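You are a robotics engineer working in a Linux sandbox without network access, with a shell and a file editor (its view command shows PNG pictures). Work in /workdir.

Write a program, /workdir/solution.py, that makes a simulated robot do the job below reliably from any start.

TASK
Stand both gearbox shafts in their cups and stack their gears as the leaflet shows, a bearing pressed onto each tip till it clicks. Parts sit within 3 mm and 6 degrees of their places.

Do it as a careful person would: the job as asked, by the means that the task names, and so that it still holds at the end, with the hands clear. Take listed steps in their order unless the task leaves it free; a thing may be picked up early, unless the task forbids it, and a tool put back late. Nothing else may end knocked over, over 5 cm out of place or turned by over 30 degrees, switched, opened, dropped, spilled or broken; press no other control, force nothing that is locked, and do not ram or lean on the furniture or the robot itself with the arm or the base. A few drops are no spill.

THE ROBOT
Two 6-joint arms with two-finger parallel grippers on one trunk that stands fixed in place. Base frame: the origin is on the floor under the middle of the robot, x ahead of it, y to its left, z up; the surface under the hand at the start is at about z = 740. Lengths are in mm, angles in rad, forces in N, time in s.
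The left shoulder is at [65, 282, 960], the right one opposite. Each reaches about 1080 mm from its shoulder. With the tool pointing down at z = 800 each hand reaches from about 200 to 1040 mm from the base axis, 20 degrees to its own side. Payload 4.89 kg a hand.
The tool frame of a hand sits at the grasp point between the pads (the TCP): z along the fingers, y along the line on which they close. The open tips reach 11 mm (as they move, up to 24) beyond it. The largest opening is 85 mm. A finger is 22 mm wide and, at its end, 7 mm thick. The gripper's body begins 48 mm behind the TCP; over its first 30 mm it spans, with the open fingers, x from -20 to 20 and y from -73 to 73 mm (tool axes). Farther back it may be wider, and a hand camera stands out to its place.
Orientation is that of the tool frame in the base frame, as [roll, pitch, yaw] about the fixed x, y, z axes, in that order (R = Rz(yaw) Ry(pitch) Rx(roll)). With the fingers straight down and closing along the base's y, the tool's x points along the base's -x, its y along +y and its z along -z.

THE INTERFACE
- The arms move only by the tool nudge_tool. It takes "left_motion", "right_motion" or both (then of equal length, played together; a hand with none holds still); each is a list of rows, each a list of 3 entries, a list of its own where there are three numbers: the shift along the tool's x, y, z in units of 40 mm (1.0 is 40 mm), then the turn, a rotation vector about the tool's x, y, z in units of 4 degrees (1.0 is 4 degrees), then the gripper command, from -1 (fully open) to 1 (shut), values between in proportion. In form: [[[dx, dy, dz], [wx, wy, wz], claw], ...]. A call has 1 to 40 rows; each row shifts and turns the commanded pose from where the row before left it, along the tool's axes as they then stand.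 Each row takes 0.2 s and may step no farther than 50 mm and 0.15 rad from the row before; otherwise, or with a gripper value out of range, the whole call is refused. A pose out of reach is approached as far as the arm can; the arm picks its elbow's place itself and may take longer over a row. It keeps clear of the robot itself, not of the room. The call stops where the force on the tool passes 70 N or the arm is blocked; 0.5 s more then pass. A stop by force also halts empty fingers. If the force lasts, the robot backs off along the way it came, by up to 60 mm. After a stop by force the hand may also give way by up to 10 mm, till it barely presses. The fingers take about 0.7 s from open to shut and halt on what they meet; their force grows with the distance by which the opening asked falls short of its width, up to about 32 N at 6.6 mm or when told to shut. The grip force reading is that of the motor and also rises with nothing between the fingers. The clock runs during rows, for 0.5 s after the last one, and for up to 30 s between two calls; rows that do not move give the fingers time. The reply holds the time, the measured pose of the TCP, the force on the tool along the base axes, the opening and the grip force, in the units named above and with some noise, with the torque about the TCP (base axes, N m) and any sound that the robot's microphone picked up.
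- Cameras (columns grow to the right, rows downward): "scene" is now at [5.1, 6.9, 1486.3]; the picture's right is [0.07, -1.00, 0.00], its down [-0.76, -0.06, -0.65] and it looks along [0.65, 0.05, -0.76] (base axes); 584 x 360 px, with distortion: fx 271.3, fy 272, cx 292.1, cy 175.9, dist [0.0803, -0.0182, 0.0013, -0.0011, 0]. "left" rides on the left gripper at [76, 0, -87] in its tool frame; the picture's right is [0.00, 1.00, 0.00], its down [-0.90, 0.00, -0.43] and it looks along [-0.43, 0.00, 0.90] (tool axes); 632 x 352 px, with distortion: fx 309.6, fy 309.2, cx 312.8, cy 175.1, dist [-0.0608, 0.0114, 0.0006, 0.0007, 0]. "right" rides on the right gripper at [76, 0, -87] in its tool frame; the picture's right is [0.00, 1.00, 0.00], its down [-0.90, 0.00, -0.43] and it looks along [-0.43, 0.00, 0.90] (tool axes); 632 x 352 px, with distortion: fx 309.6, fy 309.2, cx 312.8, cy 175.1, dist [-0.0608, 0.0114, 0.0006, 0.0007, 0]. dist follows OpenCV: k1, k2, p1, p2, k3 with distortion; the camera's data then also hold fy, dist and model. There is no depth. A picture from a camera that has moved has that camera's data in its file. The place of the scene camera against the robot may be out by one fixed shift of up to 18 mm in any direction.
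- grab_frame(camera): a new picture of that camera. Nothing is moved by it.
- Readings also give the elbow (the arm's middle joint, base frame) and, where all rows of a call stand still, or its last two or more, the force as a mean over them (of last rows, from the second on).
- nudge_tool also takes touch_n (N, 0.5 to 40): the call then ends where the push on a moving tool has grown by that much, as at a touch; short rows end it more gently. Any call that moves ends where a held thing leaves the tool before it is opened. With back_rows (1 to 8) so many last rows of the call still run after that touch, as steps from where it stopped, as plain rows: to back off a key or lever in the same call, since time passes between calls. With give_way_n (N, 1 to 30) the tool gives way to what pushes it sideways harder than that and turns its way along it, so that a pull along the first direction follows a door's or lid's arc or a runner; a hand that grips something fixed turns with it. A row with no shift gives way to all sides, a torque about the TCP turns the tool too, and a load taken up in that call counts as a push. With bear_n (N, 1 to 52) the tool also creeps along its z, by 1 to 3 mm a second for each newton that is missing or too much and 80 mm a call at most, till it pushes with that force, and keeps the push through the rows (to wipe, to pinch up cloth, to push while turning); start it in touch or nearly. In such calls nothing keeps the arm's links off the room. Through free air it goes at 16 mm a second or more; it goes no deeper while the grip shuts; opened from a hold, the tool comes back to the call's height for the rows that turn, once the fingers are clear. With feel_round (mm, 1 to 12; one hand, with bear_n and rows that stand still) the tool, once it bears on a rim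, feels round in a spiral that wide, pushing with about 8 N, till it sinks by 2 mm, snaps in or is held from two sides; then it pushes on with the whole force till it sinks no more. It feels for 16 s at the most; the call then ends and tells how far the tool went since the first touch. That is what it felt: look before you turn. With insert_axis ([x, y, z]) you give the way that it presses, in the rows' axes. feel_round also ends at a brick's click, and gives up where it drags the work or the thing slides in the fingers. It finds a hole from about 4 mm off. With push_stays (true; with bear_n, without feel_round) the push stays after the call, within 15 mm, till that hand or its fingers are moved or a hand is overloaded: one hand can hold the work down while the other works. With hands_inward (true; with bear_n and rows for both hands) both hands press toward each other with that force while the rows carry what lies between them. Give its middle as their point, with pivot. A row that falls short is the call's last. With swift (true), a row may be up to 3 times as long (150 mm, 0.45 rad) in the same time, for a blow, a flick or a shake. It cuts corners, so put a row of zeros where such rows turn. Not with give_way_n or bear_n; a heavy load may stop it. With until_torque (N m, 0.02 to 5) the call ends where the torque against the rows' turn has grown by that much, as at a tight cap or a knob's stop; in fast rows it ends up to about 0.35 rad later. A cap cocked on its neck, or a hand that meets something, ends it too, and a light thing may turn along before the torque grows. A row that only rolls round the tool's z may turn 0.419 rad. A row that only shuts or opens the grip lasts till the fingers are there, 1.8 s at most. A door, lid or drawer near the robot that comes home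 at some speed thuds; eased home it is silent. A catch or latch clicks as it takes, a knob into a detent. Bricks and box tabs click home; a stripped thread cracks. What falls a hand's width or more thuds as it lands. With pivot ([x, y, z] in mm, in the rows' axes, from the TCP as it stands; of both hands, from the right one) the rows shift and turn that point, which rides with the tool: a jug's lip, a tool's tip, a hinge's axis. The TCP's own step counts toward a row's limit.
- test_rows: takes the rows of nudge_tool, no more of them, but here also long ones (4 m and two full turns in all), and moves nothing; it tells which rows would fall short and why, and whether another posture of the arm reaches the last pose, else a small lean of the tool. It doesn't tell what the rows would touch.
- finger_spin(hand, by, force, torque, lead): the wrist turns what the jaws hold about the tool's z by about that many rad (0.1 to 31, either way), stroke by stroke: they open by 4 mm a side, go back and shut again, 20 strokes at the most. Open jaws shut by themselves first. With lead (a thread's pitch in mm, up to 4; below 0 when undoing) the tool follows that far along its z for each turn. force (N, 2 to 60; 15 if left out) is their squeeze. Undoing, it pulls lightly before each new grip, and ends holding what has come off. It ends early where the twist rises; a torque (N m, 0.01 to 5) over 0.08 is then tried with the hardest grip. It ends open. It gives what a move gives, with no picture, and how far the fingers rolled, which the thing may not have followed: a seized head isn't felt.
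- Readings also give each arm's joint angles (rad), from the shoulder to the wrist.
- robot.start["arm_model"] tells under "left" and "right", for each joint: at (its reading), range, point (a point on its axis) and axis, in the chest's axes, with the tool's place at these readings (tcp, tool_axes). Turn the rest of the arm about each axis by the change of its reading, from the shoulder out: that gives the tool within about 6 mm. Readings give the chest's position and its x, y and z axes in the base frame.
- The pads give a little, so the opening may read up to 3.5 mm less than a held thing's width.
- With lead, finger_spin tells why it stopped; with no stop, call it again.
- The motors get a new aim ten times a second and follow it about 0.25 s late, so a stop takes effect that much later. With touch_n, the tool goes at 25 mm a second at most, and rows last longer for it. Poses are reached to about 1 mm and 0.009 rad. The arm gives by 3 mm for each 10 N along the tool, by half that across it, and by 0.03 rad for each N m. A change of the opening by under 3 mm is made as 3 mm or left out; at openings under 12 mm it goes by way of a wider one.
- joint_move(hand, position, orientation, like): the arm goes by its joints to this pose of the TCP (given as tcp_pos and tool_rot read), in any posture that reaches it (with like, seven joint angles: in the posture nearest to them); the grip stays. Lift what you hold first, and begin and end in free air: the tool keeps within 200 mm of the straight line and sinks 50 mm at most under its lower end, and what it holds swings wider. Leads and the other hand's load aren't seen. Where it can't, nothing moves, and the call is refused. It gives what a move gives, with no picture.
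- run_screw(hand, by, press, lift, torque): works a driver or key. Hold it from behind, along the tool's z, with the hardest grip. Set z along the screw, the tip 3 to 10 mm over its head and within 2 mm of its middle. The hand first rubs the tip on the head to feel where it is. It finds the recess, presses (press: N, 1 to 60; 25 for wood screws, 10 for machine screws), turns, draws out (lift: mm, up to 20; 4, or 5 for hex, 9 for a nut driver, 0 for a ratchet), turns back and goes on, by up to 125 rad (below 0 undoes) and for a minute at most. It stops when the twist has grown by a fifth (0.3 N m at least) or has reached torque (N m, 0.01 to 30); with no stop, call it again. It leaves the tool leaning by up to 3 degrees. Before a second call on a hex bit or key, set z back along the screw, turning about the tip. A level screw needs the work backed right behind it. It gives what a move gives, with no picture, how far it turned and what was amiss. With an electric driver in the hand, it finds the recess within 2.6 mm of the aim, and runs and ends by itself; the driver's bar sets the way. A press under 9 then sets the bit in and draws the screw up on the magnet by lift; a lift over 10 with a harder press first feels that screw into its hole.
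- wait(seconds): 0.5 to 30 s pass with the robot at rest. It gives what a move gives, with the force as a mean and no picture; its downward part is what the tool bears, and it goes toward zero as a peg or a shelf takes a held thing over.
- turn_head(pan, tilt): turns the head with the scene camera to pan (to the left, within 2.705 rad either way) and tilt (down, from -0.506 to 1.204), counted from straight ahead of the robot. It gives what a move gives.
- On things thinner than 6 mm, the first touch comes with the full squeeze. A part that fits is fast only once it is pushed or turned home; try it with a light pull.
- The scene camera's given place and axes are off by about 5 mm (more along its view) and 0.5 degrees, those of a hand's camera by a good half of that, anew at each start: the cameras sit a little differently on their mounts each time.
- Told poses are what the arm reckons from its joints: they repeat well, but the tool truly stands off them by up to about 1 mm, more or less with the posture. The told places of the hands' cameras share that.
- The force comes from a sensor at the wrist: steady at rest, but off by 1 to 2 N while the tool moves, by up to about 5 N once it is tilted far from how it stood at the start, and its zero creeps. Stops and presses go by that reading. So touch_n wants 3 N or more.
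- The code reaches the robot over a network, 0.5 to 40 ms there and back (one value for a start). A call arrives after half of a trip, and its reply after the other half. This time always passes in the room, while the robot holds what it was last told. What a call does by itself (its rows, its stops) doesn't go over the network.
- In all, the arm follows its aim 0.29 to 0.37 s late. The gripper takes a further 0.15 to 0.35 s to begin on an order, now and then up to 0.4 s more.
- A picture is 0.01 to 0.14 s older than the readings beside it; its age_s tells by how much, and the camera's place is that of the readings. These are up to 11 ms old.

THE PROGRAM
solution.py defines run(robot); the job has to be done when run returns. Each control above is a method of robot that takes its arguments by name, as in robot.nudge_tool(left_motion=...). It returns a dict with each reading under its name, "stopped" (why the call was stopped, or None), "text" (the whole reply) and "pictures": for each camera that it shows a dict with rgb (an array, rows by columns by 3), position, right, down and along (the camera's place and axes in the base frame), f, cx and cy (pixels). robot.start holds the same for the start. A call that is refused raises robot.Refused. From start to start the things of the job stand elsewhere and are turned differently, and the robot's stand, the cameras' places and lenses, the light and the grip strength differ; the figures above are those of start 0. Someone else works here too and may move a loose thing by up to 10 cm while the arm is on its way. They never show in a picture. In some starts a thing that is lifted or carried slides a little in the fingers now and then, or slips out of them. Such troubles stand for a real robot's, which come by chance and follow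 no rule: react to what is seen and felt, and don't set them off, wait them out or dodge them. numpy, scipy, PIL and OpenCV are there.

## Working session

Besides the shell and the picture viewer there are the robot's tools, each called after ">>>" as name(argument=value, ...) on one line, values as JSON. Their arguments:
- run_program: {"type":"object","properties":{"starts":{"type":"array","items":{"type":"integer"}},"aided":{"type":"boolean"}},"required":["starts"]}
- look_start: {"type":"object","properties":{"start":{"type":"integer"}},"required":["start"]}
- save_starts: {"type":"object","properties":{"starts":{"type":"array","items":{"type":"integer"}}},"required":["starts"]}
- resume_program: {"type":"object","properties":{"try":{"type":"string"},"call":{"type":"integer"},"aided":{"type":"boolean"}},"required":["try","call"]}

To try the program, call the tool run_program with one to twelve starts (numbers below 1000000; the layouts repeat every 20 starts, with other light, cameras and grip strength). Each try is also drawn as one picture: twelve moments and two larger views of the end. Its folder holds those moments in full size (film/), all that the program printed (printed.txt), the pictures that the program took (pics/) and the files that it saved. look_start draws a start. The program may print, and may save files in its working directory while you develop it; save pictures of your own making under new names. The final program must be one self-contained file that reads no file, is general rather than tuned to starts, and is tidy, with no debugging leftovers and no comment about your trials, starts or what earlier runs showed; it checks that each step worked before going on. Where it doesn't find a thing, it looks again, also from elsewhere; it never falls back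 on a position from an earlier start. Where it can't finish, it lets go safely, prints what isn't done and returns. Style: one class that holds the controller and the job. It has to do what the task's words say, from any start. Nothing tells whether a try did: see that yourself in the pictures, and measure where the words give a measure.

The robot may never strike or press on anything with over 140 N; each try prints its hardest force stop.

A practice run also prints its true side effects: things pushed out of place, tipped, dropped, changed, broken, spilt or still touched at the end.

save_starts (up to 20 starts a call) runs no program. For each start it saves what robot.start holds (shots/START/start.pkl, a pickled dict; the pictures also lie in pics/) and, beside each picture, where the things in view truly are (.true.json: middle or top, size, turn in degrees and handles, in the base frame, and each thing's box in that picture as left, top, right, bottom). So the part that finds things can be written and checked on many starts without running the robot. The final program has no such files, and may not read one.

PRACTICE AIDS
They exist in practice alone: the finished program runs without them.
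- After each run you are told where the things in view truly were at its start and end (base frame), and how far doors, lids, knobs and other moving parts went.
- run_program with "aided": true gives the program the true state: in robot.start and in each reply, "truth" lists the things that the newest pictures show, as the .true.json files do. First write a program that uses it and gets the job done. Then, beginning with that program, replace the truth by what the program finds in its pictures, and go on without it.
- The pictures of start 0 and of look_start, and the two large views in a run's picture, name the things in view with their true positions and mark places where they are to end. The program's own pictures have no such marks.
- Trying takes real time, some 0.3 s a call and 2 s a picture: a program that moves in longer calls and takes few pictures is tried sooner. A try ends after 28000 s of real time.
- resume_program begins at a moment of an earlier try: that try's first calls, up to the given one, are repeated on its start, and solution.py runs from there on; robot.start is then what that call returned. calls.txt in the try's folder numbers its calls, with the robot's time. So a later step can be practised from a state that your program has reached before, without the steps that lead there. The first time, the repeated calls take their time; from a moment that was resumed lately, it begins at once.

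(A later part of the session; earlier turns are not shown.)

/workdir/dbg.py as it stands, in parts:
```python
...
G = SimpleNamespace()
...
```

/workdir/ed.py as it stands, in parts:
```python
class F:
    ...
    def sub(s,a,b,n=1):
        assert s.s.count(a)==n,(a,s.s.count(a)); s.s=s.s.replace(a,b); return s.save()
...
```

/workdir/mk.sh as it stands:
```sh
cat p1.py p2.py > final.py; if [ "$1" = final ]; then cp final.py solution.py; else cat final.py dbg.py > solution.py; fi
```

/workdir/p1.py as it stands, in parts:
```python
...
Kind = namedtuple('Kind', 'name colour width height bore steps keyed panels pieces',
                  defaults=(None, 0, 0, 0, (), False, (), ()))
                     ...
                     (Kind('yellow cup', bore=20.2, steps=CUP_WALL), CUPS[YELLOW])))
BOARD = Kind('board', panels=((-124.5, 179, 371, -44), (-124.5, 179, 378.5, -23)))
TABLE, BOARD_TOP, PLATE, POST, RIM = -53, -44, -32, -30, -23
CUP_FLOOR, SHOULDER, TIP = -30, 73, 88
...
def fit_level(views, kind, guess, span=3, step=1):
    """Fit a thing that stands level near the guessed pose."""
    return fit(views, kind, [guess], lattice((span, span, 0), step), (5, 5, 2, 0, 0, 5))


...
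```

```bash
cd /workdir && cat p2.py
```

```text
# ---------------------------------------------------------------------------------- the job

class GearboxJob:
    """The two arms' controller and the assembly that they carry out."""

    def __init__(self, robot):
        self.robot = robot
        self.reply = robot.start
        self.offset = {hand: np.zeros(3) for hand in SIDES}
        self.aim = {hand: self.tool(hand) for hand in SIDES}
        self.opening = {hand: WIDE_OPEN for hand in SIDES}
        self.mount = {hand: pose((76, 0, -87), turn(z=90) @ turn(x=-25.5)) for hand in SIDES}
        self.stand = self.board = pose((0, 0, 740 - TABLE))
        self.fixtures = []      # obstacles that belong to the table and the board
        self.loose = []         # parts seen lying about
        self.built = []         # parts in place, with their poses in the stand's frame
        self.failed = []        # tool poses at which a grasp came to nothing
        self.load = None        # the part in a hand, with its pose in the tool frame

    # ------------------------------------------------------------------------------ moving

    def tool(self, hand):
        axes = Rotation.from_euler('xyz', self.reply[hand + '_tool_rot']).as_matrix()
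        return pose(self.reply[hand + '_tcp_pos'] + self.offset[hand], axes)

    def width(self, hand):
        return self.reply[hand + '_grip_width']

    def height(self, over_cups):
        return self.stand[2, 3] + over_cups

    def play(self, hand, steps, **options):
        """Play steps, each a pose relative to the one before. Tells whether none was stopped."""
        claw = 1 - 2 * self.opening[hand] / WIDE_OPEN
        rows = [[(step[:3, 3] / 40).tolist(),
                 (np.degrees(Rotation.from_matrix(step[:3, :3]).as_rotvec()) / 4).tolist(), claw] for step in steps]
        for first in range(0, len(rows), 40):
            self.reply = self.robot.nudge_tool(**{hand + '_motion': rows[first:first + 40]}, **options)
            if self.reply['stopped']:
                return False
        return True

    def note_aim(self, hand, goal):
        """Rows go on from the commanded pose, which is within the motors' resolution of the tool."""
        tool = self.tool(hand)
        twist = np.degrees(Rotation.from_matrix(goal[:3, :3] @ tool[:3, :3].T).as_rotvec())
        self.aim[hand] = pose(tool[:3, 3] + np.clip(goal[:3, 3] - tool[:3, 3], -0.55, 0.55),
                              turn(*np.clip(twist, -0.3, 0.3)) @ tool[:3, :3])

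    def move(self, hand, goal, step=40, **options):
        """Go straight to a pose. Tells whether the hand got there."""
        start, end = (np.r_[where[:3, 3], lean(-where[:3, 2]), heading(where[:3, :3] @ DOWN)]
                      for where in (self.aim[hand], goal))
        way = end - start
        count = int(max(norm(way[:3]) / step, (norm(way[3:6]) + abs(way[6])) / 7)) + 1
        path = [pose(at[:3], turn(*at[3:6]) @ turn(z=at[6]) @ DOWN) for at in np.linspace(start, end, count + 1)]
        unhindered = self.play(hand, [inv(a) @ b for a, b in zip(path, path[1:] + path[-1:])], **options)
        self.note_aim(hand, goal)
        return unhindered and norm(apply(self.tool(hand), -60 * UP) - apply(goal, -60 * UP)) < 4

    def shift(self, hand, by, step=40, **options):
        return self.move(hand, pose(by) @ self.aim[hand], step, **options)

    def feel(self, hand, goal, force=4):
        """Go gently toward a pose till something stays in the way. Gives the distance that is left."""
        left = np.inf
        for _ in range(4):
            arrived = self.move(hand, goal, 3, touch_n=force)
            left, before = norm(self.tool(hand)[:3, 3] - goal[:3, 3]), left
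            if arrived or before - left < 0.7 or not self.keeps_load():
                break
        return left

    def grip(self, hand, opening):
        self.opening[hand] = min(opening, WIDE_OPEN)
        self.play(hand, [np.eye(4)])

    def clear_height(self):
        """The TCP's height at which the hand and its load pass over the standing shafts."""
        return self.height(TIP + (95 if self.load and self.load.kind in SHAFTS else 44))

    def rise(self, hand):
        for _ in range(2):
            missing = self.clear_height() - self.aim[hand][2, 3]
            if missing > 2:
                self.shift(hand, missing * UP, 25)

    def park(self, hand):
        home = pose((450, 500 * SIDES[hand], self.height(230)), DOWN)
        if norm(self.aim[hand] - home) > 10:
            self.rise(hand)
            self.move(hand, home)

    def travel(self, hand, goal):
        """Go up, across and down to a pose, with the other arm out of the way."""
        self.park('left' if hand == 'right' else 'right')
        self.rise(hand)
        drop = max(self.clear_height() - goal[2, 3], 0)
        return (self.keeps_load() and self.move(hand, pose(drop * UP) @ goal)
                and (drop < 0.5 or self.move(hand, goal, 25)))

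    def keeps_load(self):
        """False once the part that was picked up is no longer between the fingers."""
        return self.load is None or abs(self.width(self.load.hand) - self.load.kind.width) < 2

    # ------------------------------------------------------------------------------ looking

    def look(self, hand):
        picture = self.robot.grab_frame(camera=hand)['pictures'][hand]
        tool = self.tool(hand)
        fingers = [apply(tool, list(itertools.product(*box.T))) for box in finger_boxes(self.width(hand))]
        return make_view(picture, tool @ self.mount[hand], fingers)

    def look_from(self, hand, place, yaw=0, extra=0):
        self.travel(hand, pose((*place[:2], self.clear_height() + extra), turn(z=yaw) @ DOWN))
        return self.look(hand)

    def hand_for(self, place):
        return 'left' if place[1] > self.stand[1, 3] else 'right'

    def overviews(self):
        """Wide pictures: the head's first, then the hands' from all over the table."""
        for hand in SIDES:
            self.park(hand)
        picture = self.robot.grab_frame(camera='scene')['pictures']['scene']
        yield make_view(picture, pose(picture['position'], np.c_[picture['right'], picture['down'], picture['along']]))
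        for y, x in itertools.product((0, 300, -300), (650, 450, 800)):
            yield self.look_from('left' if y >= 0 else 'right', (x, y), extra=120)

    def find_stand(self, hand):
        for overview in self.overviews():
            for guess in cup_pairs(overview, self.height(0)):
                view = self.look_from(hand, guess[:3, 3])
                stand = best_of(fit_stand(view, where) for where in cup_pairs(view, self.height(0)))
                if stand and stand.score > 0.3:
                    self.stand = pose((*stand.pose[:2, 3], self.height(0)), turn(z=heading(stand.pose[:3, :3])))
                    return
        raise RuntimeError('the gear stand was not found')

    def calibrate(self, hand):
        """Find how the hand's camera sits by viewing the stand from all sides. Gives the stand's pose."""
        marks = np.array([(x, y, z) for x, z in ((-55, PLATE), (0, 0), (55, PLATE)) for y in (-70, 70)])
        sightings = []
        for x, y, yaw in ((0, 60, 0), (0, 0, 60), (0, 0, 125), (0, -60, 0), (0, 0, -125), (0, 0, -60), (40, 0, 0)):
            view = self.look_from(hand, self.stand[:2, 3] + (x, y), yaw, extra=-50 if yaw else -20)
            stand = best_of(fit_stand(view, where) for where in [self.stand] + cup_pairs(view, self.height(0))[:1])
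            if stand.score > 0.3:
                sightings.append((view, self.tool(hand), project(view, apply(stand.pose, marks))))
        if len(sightings) < 5:
            raise RuntimeError('the %s camera did not show the stand clearly' % hand)

        def adjusted(by):
            return (self.mount[hand] @ pose(by[:3], turn(*by[3:6])),
                    self.stand @ pose((*by[6:8], 0), turn(z=by[8])))

        def misses(by):
            mount, where = adjusted(by)
            return np.ravel([project(SimpleNamespace(camera=tool @ mount, lens=view.lens), apply(where, marks)) - pixels
                             for view, tool, pixels in sightings])

        mount, where = adjusted(least_squares(misses, np.zeros(9), loss='soft_l1').x)
        mouth = apply(where, CUPS[BLUE if hand == 'left' else YELLOW])
        felt = self.touch(hand, mouth + 20 * UP, 40, 26)
        if felt is None:
            raise RuntimeError('no cup was felt where it was seen')
        self.mount[hand] = pose((mouth[2] - felt) * UP) @ mount
        return pose((felt - mouth[2]) * UP) @ where

    def set_up(self):
        """Find the stand, make both hands agree on where it is, and take stock of the parts."""
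        self.find_stand('left')
        self.stand = self.calibrate('left')
        self.offset['right'] = self.stand[:3, 3] - self.calibrate('right')[:3, 3]
        self.aim['right'] = pose(self.offset['right']) @ self.aim['right']
        self.board = self.stand
        views = self.survey((-225, -65, 95), (120, 360))
        self.board = fit_level(views, BOARD, self.stand, 12, 1.5).pose
        self.fixtures = [block(self.board @ pose((27, y, top)), half_x, half_y, 0) for y, top, half_x, half_y in
                         ((0, TABLE, 2000, 2000), (0, BOARD_TOP, 152, 379), (375, RIM, 152, 4), (-375, RIM, 152, 4))]
        self.notice(views)
        for thing in self.loose:
            if thing.kind is WASHER:
                self.fixtures.append(block(pose(middle(thing)), 0, 0, 10))
            elif thing.kind in SHAFTS:
                self.fixtures += [block(pose(apply(thing.pose, z * UP) + 3 * UP), 0, 0, 14) for z in (16, 111)]

    def survey(self, rows, columns):
        views = []
        for hand in ('right', 'left'):
            self.rise(hand)
            self.grip(hand, WIDE_OPEN)
            for number, y in enumerate(columns):
                views += [self.look_from(hand, apply(self.board, (x, SIDES[hand] * y, 0)))
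                          for x in rows[::(-1) ** number]]
        return views

    def placed(self):
        return [SimpleNamespace(kind=part.kind, pose=self.stand @ part.pose) for part in self.built]

    def unexplained(self, view, place):
        """Whether no known thing covers a place in a view."""
        cups = [SimpleNamespace(kind=kind, pose=self.stand @ pose(at)) for kind, at in STAND.pieces]
        free = uncovered(view, hulls(cups + self.placed() + self.loose))
        return sample(free, project(view, place)[None, None])[0, 0] > 0.5

    def missing(self, kinds):
        to_do = [kind for kind, _ in LEAFLET[len(self.built):]]
        return [kind for kind in kinds if to_do.count(kind) > sum(thing.kind is kind for thing in self.loose)]

    def notice(self, views):
        """Add the parts that the views show to the loose ones."""
        for kind in self.missing(SHAFTS):
            self.notice_shaft(views, kind)
        if not self.missing(RINGS):
            return
        spots = sorted((spot for view in views for spot in bore_spots(view, self.height(BOARD_TOP + 8))),
                       key=lambda spot: -spot[0])
        for leaning, least in ((False, 0.3), (False, 0.24), (True, 0.19)):
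            tried = []
            for _, place, view in spots:
                if self.missing(RINGS) and all(norm(place - old) > 6 for old in tried) and self.unexplained(view, place):
                    tried.append(place)
                    others = [other for other in nearest_views(views, place) if other is not view]
                    thing = self.recognise([view] + others[:2], place, leaning)
                    if thing and thing.score > least and all(norm(middle(thing) - middle(old)) > 12 for old in self.loose):
                        self.loose.append(thing)

    def recognise(self, views, place, leaning):
        """The ring that best explains a bore which the first view shows at a place."""
        colours = ring_colours(views[0], place)
        fits = []
        for kind in self.missing(RINGS) if leaning else RINGS:
            if kind.colour in colours and leaning:
                fits.append(fit_ring(views, kind, place))
            elif kind.colour in colours:
                for floor in (TABLE, BOARD_TOP, POST if kind is WASHER else PLATE):
                    top = place + (self.height(floor) + kind.height - place[2]) * sight_line(views[0], place)
                    fits.append(fit_level(views, kind, pose(top - kind.height * UP), 4))
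        return best_of(thing for thing in fits if thing.kind.colour in face_colours(views, thing))

    def notice_shaft(self, views, kind):
        spots = [spot for view in views for spot in shaft_spots(view, self.height(BOARD_TOP + 12), kind)]
        fits = []
        for _, where in sorted(spots, key=lambda spot: -spot[0])[:16]:
            centre = apply(where, kind.height / 2 * UP)
            near = nearest_views(views, centre)
            if near and all(norm(centre - middle(old)) > 15 for old in self.loose):
                fits += [fit_shaft(near, either, where) for either in SHAFTS]
        thing = best_of(thing for thing in fits if thing.kind is kind and thing is
                        best_of(rival for rival in fits if norm(middle(rival) - middle(thing)) < 20))
        if thing and thing.score > 0.25:
            self.loose.append(thing)

    def choose(self, kind, cup):
        """Of the loose parts of a kind, one on the cup's side, and of those the most hemmed in."""
        def order(thing):
            room = min((norm(middle(other) - middle(thing)) - other.kind.width / 2
                        for other in self.loose if other is not thing), default=0)
            return self.hand_for(middle(thing)) != self.hand_for(apply(self.stand, CUPS[cup])), room

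        return min((thing for thing in self.loose if thing.kind is kind), key=order, default=None)

    def forget(self, thing):
        self.loose = [other for other in self.loose if other is not thing]

    def look_about(self, place, yaw=0):
        """Two views of a place, side by side."""
        hand = self.hand_for(place)
        self.rise(hand)
        self.grip(hand, WIDE_OPEN)
        return [self.look_from(hand, place + turn(z=yaw) @ (25, aside, 0), yaw, -20) for aside in (-50, 50)]

    def inspect_ring(self, thing):
        views = self.look_about(middle(thing))
        seen = fit_ring([without(view, self.placed()) for view in views], thing.kind,
                        apply(thing.pose, thing.kind.height * UP))
        there = seen.score > max(0.19, 0.55 * thing.score) and seen.kind.colour in face_colours(views, seen)
        return seen if there else None, views

    def inspect_shaft(self, thing):
        """View a lying shaft from right above, and feel how high its two ends are."""
        hand, kind, axis = self.hand_for(middle(thing)), thing.kind, thing.pose[:3, 2]
        yaw = np.degrees(np.arctan2(axis[1], axis[0]))
        self.rise(hand)
        self.grip(hand, WIDE_OPEN)
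        views = [self.look_from(hand, apply(thing.pose, along * UP), yaw, -20) for along in (60, 110)]
        seen = fit_shaft(views, kind, thing.pose)
        if seen.score < 0.25:
            return None, views
        spine = []
        for radius, low, high, _ in kind.steps[1::2]:
            place = apply(seen.pose, (low + high) / 2 * UP)
            felt = self.touch(hand, place + (radius + 10) * UP, 22, 0, yaw)
            if felt is None:
                return None, self.look_about(middle(thing))
            spine.append(np.r_[place[:2], felt - radius])
        where = pose(spine[1], turn(*lean(unit(spine[1] - spine[0])))) @ pose(-(low + high) / 2 * UP)
        return fit_shaft(views, kind, where), views

    def locate(self, kind, cup):
        """Look closely at a part of a kind, searching for it if need be. Gives the hand, the part and the views."""
        sweeps = [((-225, -65, 95), (120, 360)), ((-290, -145, 15, 160), (20, 240, 480))]
        for _ in range(8):
            thing = self.choose(kind, cup)
            if thing:
                self.forget(thing)
                seen, views = self.inspect_shaft(thing) if kind in SHAFTS else self.inspect_ring(thing)
                if seen:
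                    self.loose.append(seen)
                    return self.hand_for(middle(thing)), seen, views
                self.notice(views)
            elif sweeps:
                self.loose = []
                self.notice(self.survey(*sweeps.pop(0)))
        raise RuntimeError('no %s was found' % kind.name)

    # ------------------------------------------------------------------------------ picking

    def touch(self, hand, start, depth, opening, yaw=0):
        """Lower the fingertips from a place. Gives the height at which they meet something, or None."""
        above = pose(start + reach(opening) * UP, turn(z=yaw) @ DOWN)
        self.rise(hand)
        self.grip(hand, opening)
        if self.travel(hand, above) and self.feel(hand, pose(-depth * UP) @ above) > 1.2:
            return self.tool(hand)[2, 3] - reach(opening)
        return None

    def obstacles(self, apart_from):
        things = [thing for thing in self.loose + self.placed() if thing is not apart_from]
        stand = [block(self.stand @ pose(PLATE * UP), 55, 100, 0)]
        stand += [block(self.stand @ pose(at), 0, 0, 19) for at in CUPS]
        return np.array(self.fixtures + stand + [one for thing in things for one in blocks_of(thing)])

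    def last_look(self, hand, thing, views):
        """The part as it lies between the open fingers, or None if it is not there any more."""
        view = self.look(hand)
        if thing.kind in SHAFTS:
            seen = fit_shaft([view], thing.kind, thing.pose)
        else:
            seen = fit([view], thing.kind, [thing.pose], lattice((3, 3, 0), 0.75), (3, 3, 0, 0, 0, 5), thing.pose[:3, :3])
        if seen.score < 0.17 or norm(middle(seen) - middle(thing)) > 3.5:
            return None
        return seen

    def pick(self, hand, thing, views):
        """Take a part and lift it. Tells whether it is in the hand."""
        blocks = self.obstacles(thing)
        grasp = plan_grasp(thing, blocks, self.failed)
        across = grasp.tool[:3, 1]
        back = unit(UP - across[2] * across)
        flat = thing.kind is WASHER and grasp.room < 2.5
        self.grip(hand, grasp.opening)
        arrived = self.travel(hand, pose(30 * back) @ grasp.tool) and self.feel(hand, grasp.tool) < 2
        seen = arrived and self.last_look(hand, thing, views)
        if seen:
            aside = (middle(seen) - self.tool(hand)[:3, 3]) @ across
            if abs(aside) > 0.8:
                self.shift(hand, aside * across)
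            if flat:
                self.feel(hand, pose(-3 * back) @ self.aim[hand])
            self.grip(hand, 0)
        if not seen or abs(self.width(hand) - thing.kind.width) > 1.5:
            self.failed.append(grasp.tool)
            self.grip(hand, grasp.opening)
            self.shift(hand, 30 * back, 10)
            return False
        self.forget(thing)
        self.load = SimpleNamespace(kind=thing.kind, hand=hand, pose=centred(seen, self.tool(hand)), source=self.aim[hand])
        away = self.way_out(seen)
        if away.any():
            self.feel(hand, pose(away + 0.6 * UP) @ self.aim[hand], 6)
        self.feel(hand, pose(16 * UP) @ self.aim[hand], 12)
        return self.keeps_load()

    def way_out(self, thing):
        """The level shift that takes a part out from under the washers which overhang it."""
        shift = np.zeros(3)
        for other in self.loose:
            away = (middle(thing) - middle(other)) * (1, 1, 0)
            if other.kind is WASHER:
                shift += unit(away) * max(3 + (thing.kind.width + WASHER.width) / 2 - norm(away), 0)
        return shift

    def release(self):
        hand, width = self.load.hand, self.load.kind.width
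        self.load = None
        self.grip(hand, width + 9)
        self.shift(hand, 12 * UP, 6)

    def put_back(self):
        """Return the load, if there still is one, to where it was taken from."""
        hand, source = self.load.hand, self.load.source
        if self.keeps_load() and self.travel(hand, pose(25 * UP) @ source):
            self.feel(hand, source)
        if self.keeps_load():
            self.release()
        self.load = None

    # ------------------------------------------------------------------------------ fitting parts

    def on_axis(self, cup, height):
        return apply(self.stand, CUPS[cup] + height * UP)

    def load_height(self):
        return (self.tool(self.load.hand) @ self.load.pose)[2, 3] - self.height(0)

    def seat(self, kind, cup):
        """The height at which the lower face of the next part comes to rest."""
        if kind in SHAFTS:
            return CUP_FLOOR
        below = [part for part in self.built if part.cup == cup and part.kind is not BUSH][-1]
        return below.pose[2, 3] + (below.kind.steps[1][2] if below.kind in SHAFTS else below.kind.height)

    def follow_load(self, view):
        """See how the load sits between the fingers."""
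        load, tool = self.load, self.tool(self.load.hand)
        where = tool @ load.pose
        if load.kind in SHAFTS:
            seen = fit([view], load.kind, [where], lattice((8,), 0.5) * where[:3, 2], (0, 0, 3, 0, 0, 0), where[:3, :3])
        else:
            axes = tool[:3, :3]
            seen = fit([view], load.kind, [where], lattice((1, 0, 0), 0.5) @ axes.T, (1, 0.3, 0, 0, 0, 5), axes)
            centre = pose(middle(seen), axes)
            guesses = [centre @ pose(axes=turn(y=pitch)) @ inv(centre) @ where for pitch in (0, -8, 8, -16, 16)]
            slid = fit([view], load.kind, guesses, lattice((7, 0, 7), 0.7) @ axes.T, (3, 0.3, 3, 0, 8, 5), axes)
            if slid.score > 1.35 * seen.score:
                seen = slid
        if seen.score > (0.08 if load.kind in SHAFTS else 0.17):
            load.pose = inv(tool) @ seen.pose

    def follow_stand(self, view):
        """See where the stand is now. Tells whether it is about where it was."""
        load = SimpleNamespace(kind=self.load.kind, pose=self.tool(self.load.hand) @ self.load.pose)
        stand = fit_level([without(view, self.placed() + [load])], STAND, self.stand, 6)
        if stand.score > 0.22:
            self.stand = pose((*stand.pose[:2, 3], self.height(0)), stand.pose[:3, :3])
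        return stand.score > 0.22

    def over(self, cup, height, aside=(0, 0), spin=0):
        return held_over(self.load, self.on_axis(cup, height) + (*aside, 0), heading(self.stand[:3, :3]) + spin)

    def line_up(self, cup, height):
        """Bring the load over a cup and look at both. Tells whether the load is still held."""
        hand = self.load.hand
        for _ in range(3):
            self.travel(hand, self.over(cup, height))
            if not self.keeps_load():
                return False
            view = self.look(hand)
            self.follow_load(view)
            if self.follow_stand(view):
                return True
            self.find_stand(hand)
        raise RuntimeError('the gear stand was not seen under the part')

    def enter(self, cup, mouth, goal, needed):
        """Lower the load past a mouth by the needed depth, feeling for the way in. Gives the shift that worked."""
        hand = self.load.hand
        for aside in ((0, 0), (1.3, 0), (-1.3, 0), (0, 1.3), (0, -1.3), (2.6, 0), (-2.6, 0), (4, 0), (-4, 0)):
            self.move(hand, self.over(cup, mouth + 5, aside), 8)
            if self.keeps_load():
                self.feel(hand, self.over(cup, goal, aside))
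            if not self.keeps_load():
                break
            if self.load_height() < mouth - needed:
                return aside
            self.shift(hand, (mouth + 5 - self.load_height()) * UP, 8)
        return None

    def mesh_keys(self, cup, goal, aside):
        """Turn a keyed gear till it passes the splines' ends; the deeper it sinks, the less it is off."""
        hand, spin = self.load.hand, 0
        for way in (1, -1, -1):
            sunk = SHOULDER - self.load_height()
            if sunk > 8.5 or not self.keeps_load():
                return
            self.shift(hand, (sunk + 1) * UP, 4)
            spin += way * np.clip((6.6 - sunk) / 0.175, 8, 25)
            self.move(hand, self.over(cup, SHOULDER + 1, aside, spin))
            self.feel(hand, self.over(cup, goal, aside, spin))

    def stand_shaft(self, cup):
        if self.line_up(cup, 10) and self.enter(cup, 0, CUP_FLOOR + 1, 10):
            self.release()

    def thread(self, cup):
        """Feed a ring down the shaft as far as the palm allows, and let it settle."""
        kind = self.load.kind
        if not self.line_up(cup, TIP + 10):
            return
        goal = max(self.seat(kind, cup) + 3, TIP - 44 - self.load.pose[2, 3])
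        aside = self.enter(cup, TIP, goal, 6)
        if aside and kind.keyed:
            self.mesh_keys(cup, goal, aside)
        if aside:
            self.release()

    def excess(self, hand, kind, cup):
        """By how much the top of the stack is felt above where the new part's should be."""
        top = self.seat(kind, cup) + kind.height
        lowest = max(top - 8, TIP - 69)
        felt = self.touch(hand, self.on_axis(cup, TIP + 14), TIP + 14 - lowest,
                          0 if kind in SHAFTS else 19.5, heading(self.stand[:3, :3]))
        return min(lowest - top, 0) if felt is None else felt - self.height(top)

    def jog(self, hand, kind, cup, height, spin):
        """Take a ring that has caught on the shaft, turn it a little and let it go again."""
        place = self.on_axis(cup, max(height + 2, TIP - 68) + reach(kind.width))
        yaw = heading(self.stand[:3, :3])
        self.rise(hand)
        self.grip(hand, kind.width + 9)
        self.feel(hand, pose(place, turn(z=yaw) @ DOWN))
        self.grip(hand, 0)
        if abs(self.width(hand) - kind.width) < 2:
            self.feel(hand, pose(4 * UP) @ self.aim[hand], 8)
            self.move(hand, pose(self.aim[hand][:3, 3], turn(z=yaw + spin) @ DOWN))
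        self.grip(hand, kind.width + 9)

    def settled(self, hand, kind, cup):
        """Feel whether the part is in its place, and help it down if it has caught on the way."""
        for spin in (22, 22, -15, 30, -22, 0):
            excess = self.excess(hand, kind, cup)
            if excess < 1.7 or kind in SHAFTS:
                return abs(excess) < min(kind.height - 0.6, 3)
            self.jog(hand, kind, cup, self.seat(kind, cup) + excess, spin)
        raise RuntimeError('the %s does not go down to its place' % kind.name)

    def press_bearing(self, hand, cup):
        for force in (30, 40):
            self.touch(hand, self.on_axis(cup, TIP + 4), 16, 17, heading(self.stand[:3, :3]))
            self.shift(hand, -25 * UP, 1.5, touch_n=force)
            clicked = any(word in str(self.reply.get('heard')) for word in ('snap', 'click'))
            self.rise(hand)
            if clicked:
                return
        raise RuntimeError('the bearing did not click')

    def install(self, kind, cup):
        for _ in range(7):
            hand, thing, views = self.locate(kind, cup)
            if self.pick(hand, thing, views):
                (self.stand_shaft if kind in SHAFTS else self.thread)(cup)
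            if self.load:
                self.put_back()
            left_at = self.tool(hand)[:3, 3]
            if norm((left_at - self.on_axis(cup, 0))[:2]) < 25 and self.settled(hand, kind, cup):
                if kind is BEARING:
                    self.press_bearing(hand, cup)
                self.built.append(SimpleNamespace(kind=kind, cup=cup, pose=pose(CUPS[cup] + self.seat(kind, cup) * UP)))
                return
            if self.missing([kind]):
                self.notice(self.look_about(left_at))
        raise RuntimeError('the %s could not be put in place' % kind.name)

    def run(self):
        try:
            self.set_up()
            for kind, cup in LEAFLET:
                self.install(kind, cup)
            print('Both shafts are built and both bearings have clicked.')
        except (RuntimeError, self.robot.Refused) as trouble:
            print('Stopped: %s.' % trouble)
            print('Not done: %s.' % ', '.join(kind.name for kind, _ in LEAFLET[len(self.built):]))
            if self.load:
                self.put_back()
        for hand in SIDES:
            self.park(hand)


def run(robot):
    GearboxJob(robot).run()
```

```bash
cd /workdir && cat dbg.py ed.py ds2.py u.py
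```

```text
# ======== development wrapper ========
import pickle, time, traceback
np.set_printoptions(precision=1, suppress=True, linewidth=200)
class Rec:
    def __init__(s, robot):
        s.r = robot; s.start = robot.start; s.Refused = robot.Refused; s.n = 0; s.np = 0; s.truth = robot.start.get('truth')
        s.f = open('rec.pkl', 'wb') if not hasattr(robot, 'fake') else None
        s.save('start', {}, robot.start)
    def save(s, name, k, r):
        r = dict(r); r['pictures'] = {c: {**p, 'rgb': cv2.imencode('.png', p['rgb'], [cv2.IMWRITE_PNG_COMPRESSION, 1])[1]} for c, p in (r.get('pictures') or {}).items()} if s.f else 0
        if s.f: pickle.dump((name, k, r), s.f); s.f.flush()
    def __getattr__(s, name):
        def call(**k):
            r = getattr(s.r, name)(**k); s.n += 1; s.save(name, k, r); s.truth = r.get('truth') or s.truth
            st = r.get('stopped') or ''
            if r.get('heard') or (st and 'changed by' not in st) or 'out of reach' in r.get('text', ''):
                log('    !', r.get('heard'), st[:70], 'REACH' if 'out of reach' in r.get('text', '') else '', r.get('left_tcp_pos' if 'left_motion' in k else 'right_tcp_pos'))
            return r
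        return call
G = SimpleNamespace()
def log(*a): print('[%d]' % G.rec.n, *a, file=G.out, flush=True)
def fmt(x):
    if isinstance(x, Kind): return x.name
    if isinstance(x, SimpleNamespace) and hasattr(x, 'kind'):
        t = min(G.rec.truth or [], key=lambda t: norm(middle(x) - t['centre']), default=None)
        e = ' err%s' % (middle(x) - t['centre']) + ('/%d' % t['tilt'] if t['tilt'] else '') if t and norm(middle(x) - t['centre']) < 15 else ''
        return '<%s %s lean%s s%.2f%s>' % (x.kind.name, middle(x), lean(x.pose[:3, 2])[:2], getattr(x, 'score', 0), e)
    if isinstance(x, SimpleNamespace) and hasattr(x, 'room'):
        return '<yaw %d lean%s open %.0f room %.1f cost %.1f z %.1f>' % (heading(x.tool[:3, :3] @ DOWN), lean(-x.tool[:3, 2])[:2], x.opening, x.room, x.cost, x.tool[2, 3])
    if isinstance(x, SimpleNamespace): return 'v'
    if isinstance(x, np.ndarray): return str(x[:3, 3]) if x.shape == (4, 4) else str(x) if x.size < 5 else '#'
    if isinstance(x, (list, tuple)): return '(' + ','.join(map(fmt, x)) + ')' if len(x) < 5 else '..'
    if isinstance(x, float): return '%.1f' % x
    return str(x)
def traced(f, after=None, args=True):
    def g(*a, **k):
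        t = time.process_time(); r = f(*a, **k); t = time.process_time() - t
        log(f.__name__, ' '.join(fmt(x) for x in a if not isinstance(x, GearboxJob)) if args else '', '->', fmt(r), after(a[0]) if after else '', '%.0fs' % t if t > 3 else '')
        return r
    return g
def held(j): return fmt(SimpleNamespace(kind=j.load.kind, pose=j.tool(j.load.hand) @ j.load.pose)) + ' in hand %s' % middle(j.load) if j.load else ''
J = GearboxJob
for n in ('excess', 'jog', 'enter', 'mesh_keys', 'press_bearing', 'put_back', 'survey', 'inspect_ring', 'inspect_shaft', 'touch'): setattr(J, n, traced(getattr(J, n)))
J.last_look = traced(J.last_look, args=False)
J.calibrate = traced(J.calibrate, lambda j: [m[:3, 3] for m in j.mount.values()])
J.find_stand = traced(J.find_stand, lambda j: j.stand[:3, 3])
J.follow_stand = traced(J.follow_stand, lambda j: j.stand[:3, 3])
J.follow_load = traced(J.follow_load, held)
J.pick = traced(J.pick, held, False)
J.notice = traced(J.notice, lambda j: 'missing %s' % [k.name for k in j.missing(RINGS + SHAFTS)] + ''.join('\n      ' + fmt(t) for t in j.loose))
_feel = J.feel
def feel(j, hand, goal, force=4):
    r = _feel(j, hand, goal, force)
    if j.load and r > 1.5: log('      feel left %.1f h %.1f F' % (r, j.load_height()), j.reply[hand + '_wrist_force'], j.reply[hand + '_torque'], held(j))
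    return r
J.feel = feel
plan_grasp = traced(plan_grasp, args=False)
_install = J.install
def install(j, kind, cup):
    log('=====', len(j.built), kind.name, 't', j.reply['t'])
    if G.rec.f: pickle.dump({k: v for k, v in vars(j).items() if k not in ('robot', 'reply', 'loose', 'built')} | {k: [{**vars(t), 'kind': t.kind.name} for t in getattr(j, k)] for k in ('loose', 'built')}, open('state%d.pkl' % G.rec.n, 'wb'))
    _install(j, kind, cup)
J.install = install
def run(robot):
    G.rec = Rec(robot); G.out = getattr(robot, 'fake', None) or open('log.txt', 'w')
    GearboxJob(G.rec).run()
    print('cpu %.0f' % time.process_time())
class F:
    def __init__(s,f): s.f=f; s.s=open(f).read()
    def rep(s,a,b,new):
        i=s.s.index(a); j=s.s.index(b,i+1) if b else len(s.s); s.s=s.s[:i]+new+s.s[j:]; return s.save()
    def sub(s,a,b,n=1):
        assert s.s.count(a)==n,(a,s.s.count(a)); s.s=s.s.replace(a,b); return s.save()
    def save(s): open(s.f,'w').write(s.s); return s
from p1 import *
from u import L,W,grid
import os,time
from vis import origin
np.set_printoptions(precision=2,suppress=True,linewidth=200)
M=L('mounts.pkl'); STARTS=(1,4,6,8,10,13,16,18)
C0=turn(z=90)@turn(x=-25.5)
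def mnt(m): return pose(np.array([76,0,-87])+m[:3],C0@turn(*m[3:6]))
def V(s,n,h,m=None):
    p=L(f'runs/015_start{s}/{n}.pkl'); T=pose(p['tcp'],p['R'])
    v=make_view(p,T@mnt(M[s,h] if m is None else m),[apply(T,list(itertools.product(*b.T))) for b in finger_boxes(p['w'])]); v.tool=T; v.truth=p['truth']; v.w=p['w']; return v
def survey(s): return [V(s,f'sv_{h}{i}',h) for h in SIDES for i in range(6)]
def draw(v,th,half=60,zoom=2):
    uv=seen_edges(v,th.kind,th.pose)[1]; c=(uv.min(0)+uv.max(0))/2
    A=np.array([[zoom,0,zoom*(half-c[0])],[0,zoom,zoom*(half-c[1])]])
    im=cv2.warpAffine((255*(v.rgb/255.)**.6).astype(np.uint8),A,(int(2*half*zoom),)*2,flags=cv2.INTER_CUBIC)
    for q in np.round(uv*zoom+A[:,2]).astype(int):
        if 0<=q.min() and q.max()<im.shape[0]: im[q[1],q[0]]=(255,0,255)
    return im
import numpy as np, cv2, pickle
def L(p): return pickle.load(open(p,'rb'))
def proj(p,X):
    X=np.asarray(X,float); d=X-p['position']
    z=d@p['along']; x=d@p['right']/z; y=d@p['down']/z
    k1,k2,p1,p2,k3=p['dist']; r=x*x+y*y; s=1+k1*r+k2*r*r+k3*r**3
    u=x*s+2*p1*x*y+p2*(r+2*x*x); v=y*s+p1*(r+2*y*y)+2*p2*x*y
    return np.stack([p['f']*u+p['cx'],p['fy']*v+p['cy']],-1)
def ray(p,uv):
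    K=np.array([[p['f'],0,p['cx']],[0,p['fy'],p['cy']],[0,0,1]])
    n=cv2.undistortPoints(np.array(uv,float).reshape(-1,1,2),K,np.array(p['dist'])).reshape(-1,2)
    return n[:,:1]*p['right']+n[:,1:]*p['down']+p['along']
def onz(p,uv,z):
    r=ray(p,uv); return p['position']+r*((z-p['position'][2])/r[:,2:])
def warp(p,X,inter=cv2.INTER_CUBIC):
    uv=proj(p,X).astype(np.float32)
    return cv2.remap(p['rgb'],uv[...,0],uv[...,1],inter)
def ortho(p,x0,x1,y0,y1,z,s):
    xs=np.arange(x1,x0,-s); ys=np.arange(y1,y0,-s)
    X=np.stack(np.broadcast_arrays(xs[:,None],ys[None,:],z),-1)
    return warp(p,X)
def W(name,im,s=1):
    if s!=1: im=cv2.resize(im,None,fx=s,fy=s,interpolation=cv2.INTER_CUBIC)
    cv2.imwrite('v/'+name+'.png',im[...,::-1] if im.ndim==3 else im)
def grid(ims,n):
    ims=list(ims)
    while len(ims)%n: ims.append(np.zeros_like(ims[0]))
    return np.vstack([np.hstack(ims[i:i+n]) for i in range(0,len(ims),n)])
```

```bash
cd /workdir && cat t2.py && python - <<'E'
from ed import F
F('p1.py').sub("BOARD = Kind('board', panels=((-124.5, 179, 371, -44), (-124.5, 179, 378.5, -23)))\n","")
F('p2.py').sub("        self.board = fit_level(views, BOARD, self.stand, 12, 1.5).pose\n","")
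E
sh mk.sh
```

```text
from ds2 import *
import final as S
for s in STARTS:
    o=origin(s)+[0,0,793]; vs=survey(s); T=list({tuple(t['centre']):t for v in vs for t in v.truth}.values())
    j=S.GearboxJob(SimpleNamespace(start=L('shots/0/start.pkl'))); j.stand=pose(o); t0=time.time()
    b=S.fit_level(vs,S.BOARD,j.stand,12,1.5); t1=time.time(); j.notice(vs)
    print(s,'%.0fs %.0fs'%(t1-t0,time.time()-t1),b.pose[:3,3]-o,len(j.loose),[k.name for k in j.missing(S.RINGS+S.SHAFTS)])
    for th in j.loose:
        t=min(T,key=lambda t:norm(middle(th)-t['centre'])); e=middle(th)-t['centre']
        if th.score<.4 or 2<norm(e)<30 or (norm(e)>=30 and th.kind not in (S.WASHER,S.BEARING)): print('    ',th.kind.name,t['name'],e,'%.2f'%th.score,t['tilt'],lean(th.pose[:3,2]))
```

>>> run_program(starts=[1], aided=true)

```text
start 1: the program crashed; ended at 9 s after 5 calls; force stops 0; side effects: none; picture: runs/016_start1/film.png
truly, at the start (base frame, mm): pinion shaft middle [864.0, 62.0, 762.0], turned 160.0 degrees; flanged shaft middle [866.0, -102.0, 763.0], turned 147.0 degrees; thrust washer middle [645.0, 120.0, 764.0], turned -90.0 degrees; drilled gear middle [689.0, 132.0, 755.0], turned -170.0 degrees; thrust washer middle [645.0, 180.0, 764.0], turned -90.0 degrees; necked gear middle [720.0, 220.0, 759.0], turned -90.0 degrees; shaft collar middle [494.0, 140.0, 744.0], turned -69.0 degrees; small gear middle [720.0, 295.0, 755.0], turned -90.0 degrees; thrust washer middle [645.0, 240.0, 764.0], turned -90.0 degrees; gear bush middle [517.0, -344.0, 746.0], turned -40.0 degrees; large drilled gear middle [883.0, -325.0, 755.0], turned -18.0 degrees; thrust washer middle [645.0, -160.0, 764.0], turned -90.0 degrees; necked gear middle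 [730.0, -167.0, 759.0], turned 158.0 degrees; shaft collar middle [629.0, -88.0, 753.0], turned -71.0 degrees; plain gear middle [747.0, -367.0, 755.0], turned 101.0 degrees; large plain gear middle [805.0, -250.0, 755.0], turned -90.0 degrees
truly, at the end (base frame, mm): pinion shaft middle [864.0, 62.0, 762.0], turned 160.0 degrees; flanged shaft middle [866.0, -102.0, 763.0], turned 147.0 degrees; thrust washer middle [645.0, 120.0, 764.0], turned -90.0 degrees; drilled gear middle [689.0, 132.0, 755.0], turned -170.0 degrees; thrust washer middle [645.0, 180.0, 764.0], turned -90.0 degrees; necked gear middle [720.0, 220.0, 759.0], turned -90.0 degrees; shaft collar middle [494.0, 140.0, 744.0], turned -69.0 degrees; gear bush middle [517.0, -344.0, 746.0], turned -40.0 degrees; large drilled gear middle [883.0, -325.0, 755.0], turned -18.0 degrees; thrust washer middle [645.0, -160.0, 764.0], turned -90.0 degrees; necked gear middle [730.0, -167.0, 759.0], turned 158.0 degrees; shaft collar middle [629.0, -88.0, 753.0], turned -71.0 degrees; plain gear middle [747.0, -367.0, 755.0], turned 101.0 degrees; large plain gear middle [805.0, -250.0, 755.0], turned -90.0 degrees; thrust washer middle [645.0, -220.0, 764.0], turned -90.0 degrees; shaft bearing middle [780.0, 182.0, 754.0], turned 6.0 degrees
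Traceback (most recent call last):
  File "solution.py", line 1240, in run
    GearboxJob(G.rec).run()
    ~~~~~~~~~~~~~~~~~~~~~^^
  File "solution.py", line 1158, in run
    self.set_up()
    ~~~~~~~~~~~^^
  File "solution.py", line 773, in set_up
    self.find_stand('left')
    ~~~~~~~~~~~~~~~^^^^^^^^
  File "solution.py", line 1212, in g
    log(f.__name__, ' '.join(fmt(x) for x in a if not isinstance(x, GearboxJob)) if args else '', '->', fmt(r), after(a[0]) if after else '', '%.0fs' % t if t > 3 else '')
    ~~~^^^^^^^^^^^^^^^^^^^^^^^^^^^^^^^^^^^^^^^^^^^^^^^^^^^^^^^^^^^^^^^^^^^^^^^^^^^^^^^^^^^^^^^^^^^^^^^^^^^^^^^^^^^^^^^^^^^^^^^^^^^^^^^^^^^^^^^^^^^^^^^^^^^^^^^^^^^^^^^^^^^^
  File "solution.py", line 1195, in log
    def log(*a): print('[%d]' % G.rec.n, *a, file=G.out, flush=True)
                 ~~~~~^^^^^^^^^^^^^^^^^^^^^^^^^^^^^^^^^^^^^^^^^^^^^^
AttributeError: 'function' object has no attribute 'write'
```

```bash
cd /workdir && python - <<'E'
from ed import F
F('dbg.py').sub("if not hasattr(robot, 'fake') else None","if type(robot).__name__ != 'Fake' else None").sub("G.out = getattr(robot, 'fake', None) or open('log.txt', 'w')","G.out = open('log.txt', 'w') if G.rec.f else None")
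E
sh mk.sh
```

```text
(no output)
```

>>> run_program(starts=[1], aided=true)

```text
start 1: the program ran to its end; ended at 1361 s after 859 calls; force stops 0; side effects: none; picture: runs/017_start1/film.png
truly, at the start (base frame, mm): pinion shaft middle [864.0, 62.0, 762.0], turned 160.0 degrees; flanged shaft middle [866.0, -102.0, 763.0], turned 147.0 degrees; thrust washer middle [645.0, 120.0, 764.0], turned -90.0 degrees; drilled gear middle [689.0, 132.0, 755.0], turned -170.0 degrees; thrust washer middle [645.0, 180.0, 764.0], turned -90.0 degrees; necked gear middle [720.0, 220.0, 759.0], turned -90.0 degrees; shaft collar middle [494.0, 140.0, 744.0], turned -69.0 degrees; small gear middle [720.0, 295.0, 755.0], turned -90.0 degrees; thrust washer middle [645.0, 240.0, 764.0], turned -90.0 degrees; gear bush middle [517.0, -344.0, 746.0], turned -40.0 degrees; large drilled gear middle [883.0, -325.0, 755.0], turned -18.0 degrees; thrust washer middle [645.0, -160.0, 764.0], turned -90.0 degrees; necked gear middle [730.0, -167.0, 759.0], turned 158.0 degrees; shaft collar middle [629.0, -88.0, 753.0], turned -71.0 degrees; plain gear middle [747.0, -367.0, 755.0], turned 101.0 degrees; large plain gear middle [805.0, -250.0, 755.0], turned -90.0 degrees
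truly, at the end (base frame, mm): pinion shaft middle [735.0, 35.0, 822.0], turned 179.0 degrees; flanged shaft middle [735.0, -75.0, 822.0], turned -1.0 degrees; drilled gear middle [735.0, 35.0, 814.0], turned -162.0 degrees; necked gear middle [735.0, 35.0, 832.0], turned -119.0 degrees; shaft collar middle [735.0, 35.0, 846.0], turned -69.0 degrees; small gear middle [735.0, 35.0, 856.0], turned -59.0 degrees; thrust washer middle [735.0, 35.0, 863.0], turned -90.0 degrees; large drilled gear middle [736.0, -75.0, 802.0], turned -19.0 degrees; thrust washer middle [735.0, -75.0, 863.0], turned -90.0 degrees; necked gear middle [735.0, -76.0, 820.0], turned 120.0 degrees; shaft collar middle [735.0, -75.0, 834.0], turned -69.0 degrees; plain gear middle [735.0, -75.0, 844.0], turned 176.0 degrees; large plain gear middle [735.0, -75.0, 856.0], turned -65.0 degrees; shaft bearing middle [735.0, 35.0, 870.0], turned 7.0 degrees; shaft bearing middle [735.0, -75.0, 871.0], turned 166.0 degrees; yellow cloth middle [704.0, -678.0, 760.0], its own corners [[771.0, -580.0, 741.0], [699.0, -641.0, 741.0], [566.0, -679.0, 741.0], [806.0, -753.0, 741.0]], 32% lying open
Stopped: the bearing does not go down to its place.
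Not done: bearing.
cpu 70
```

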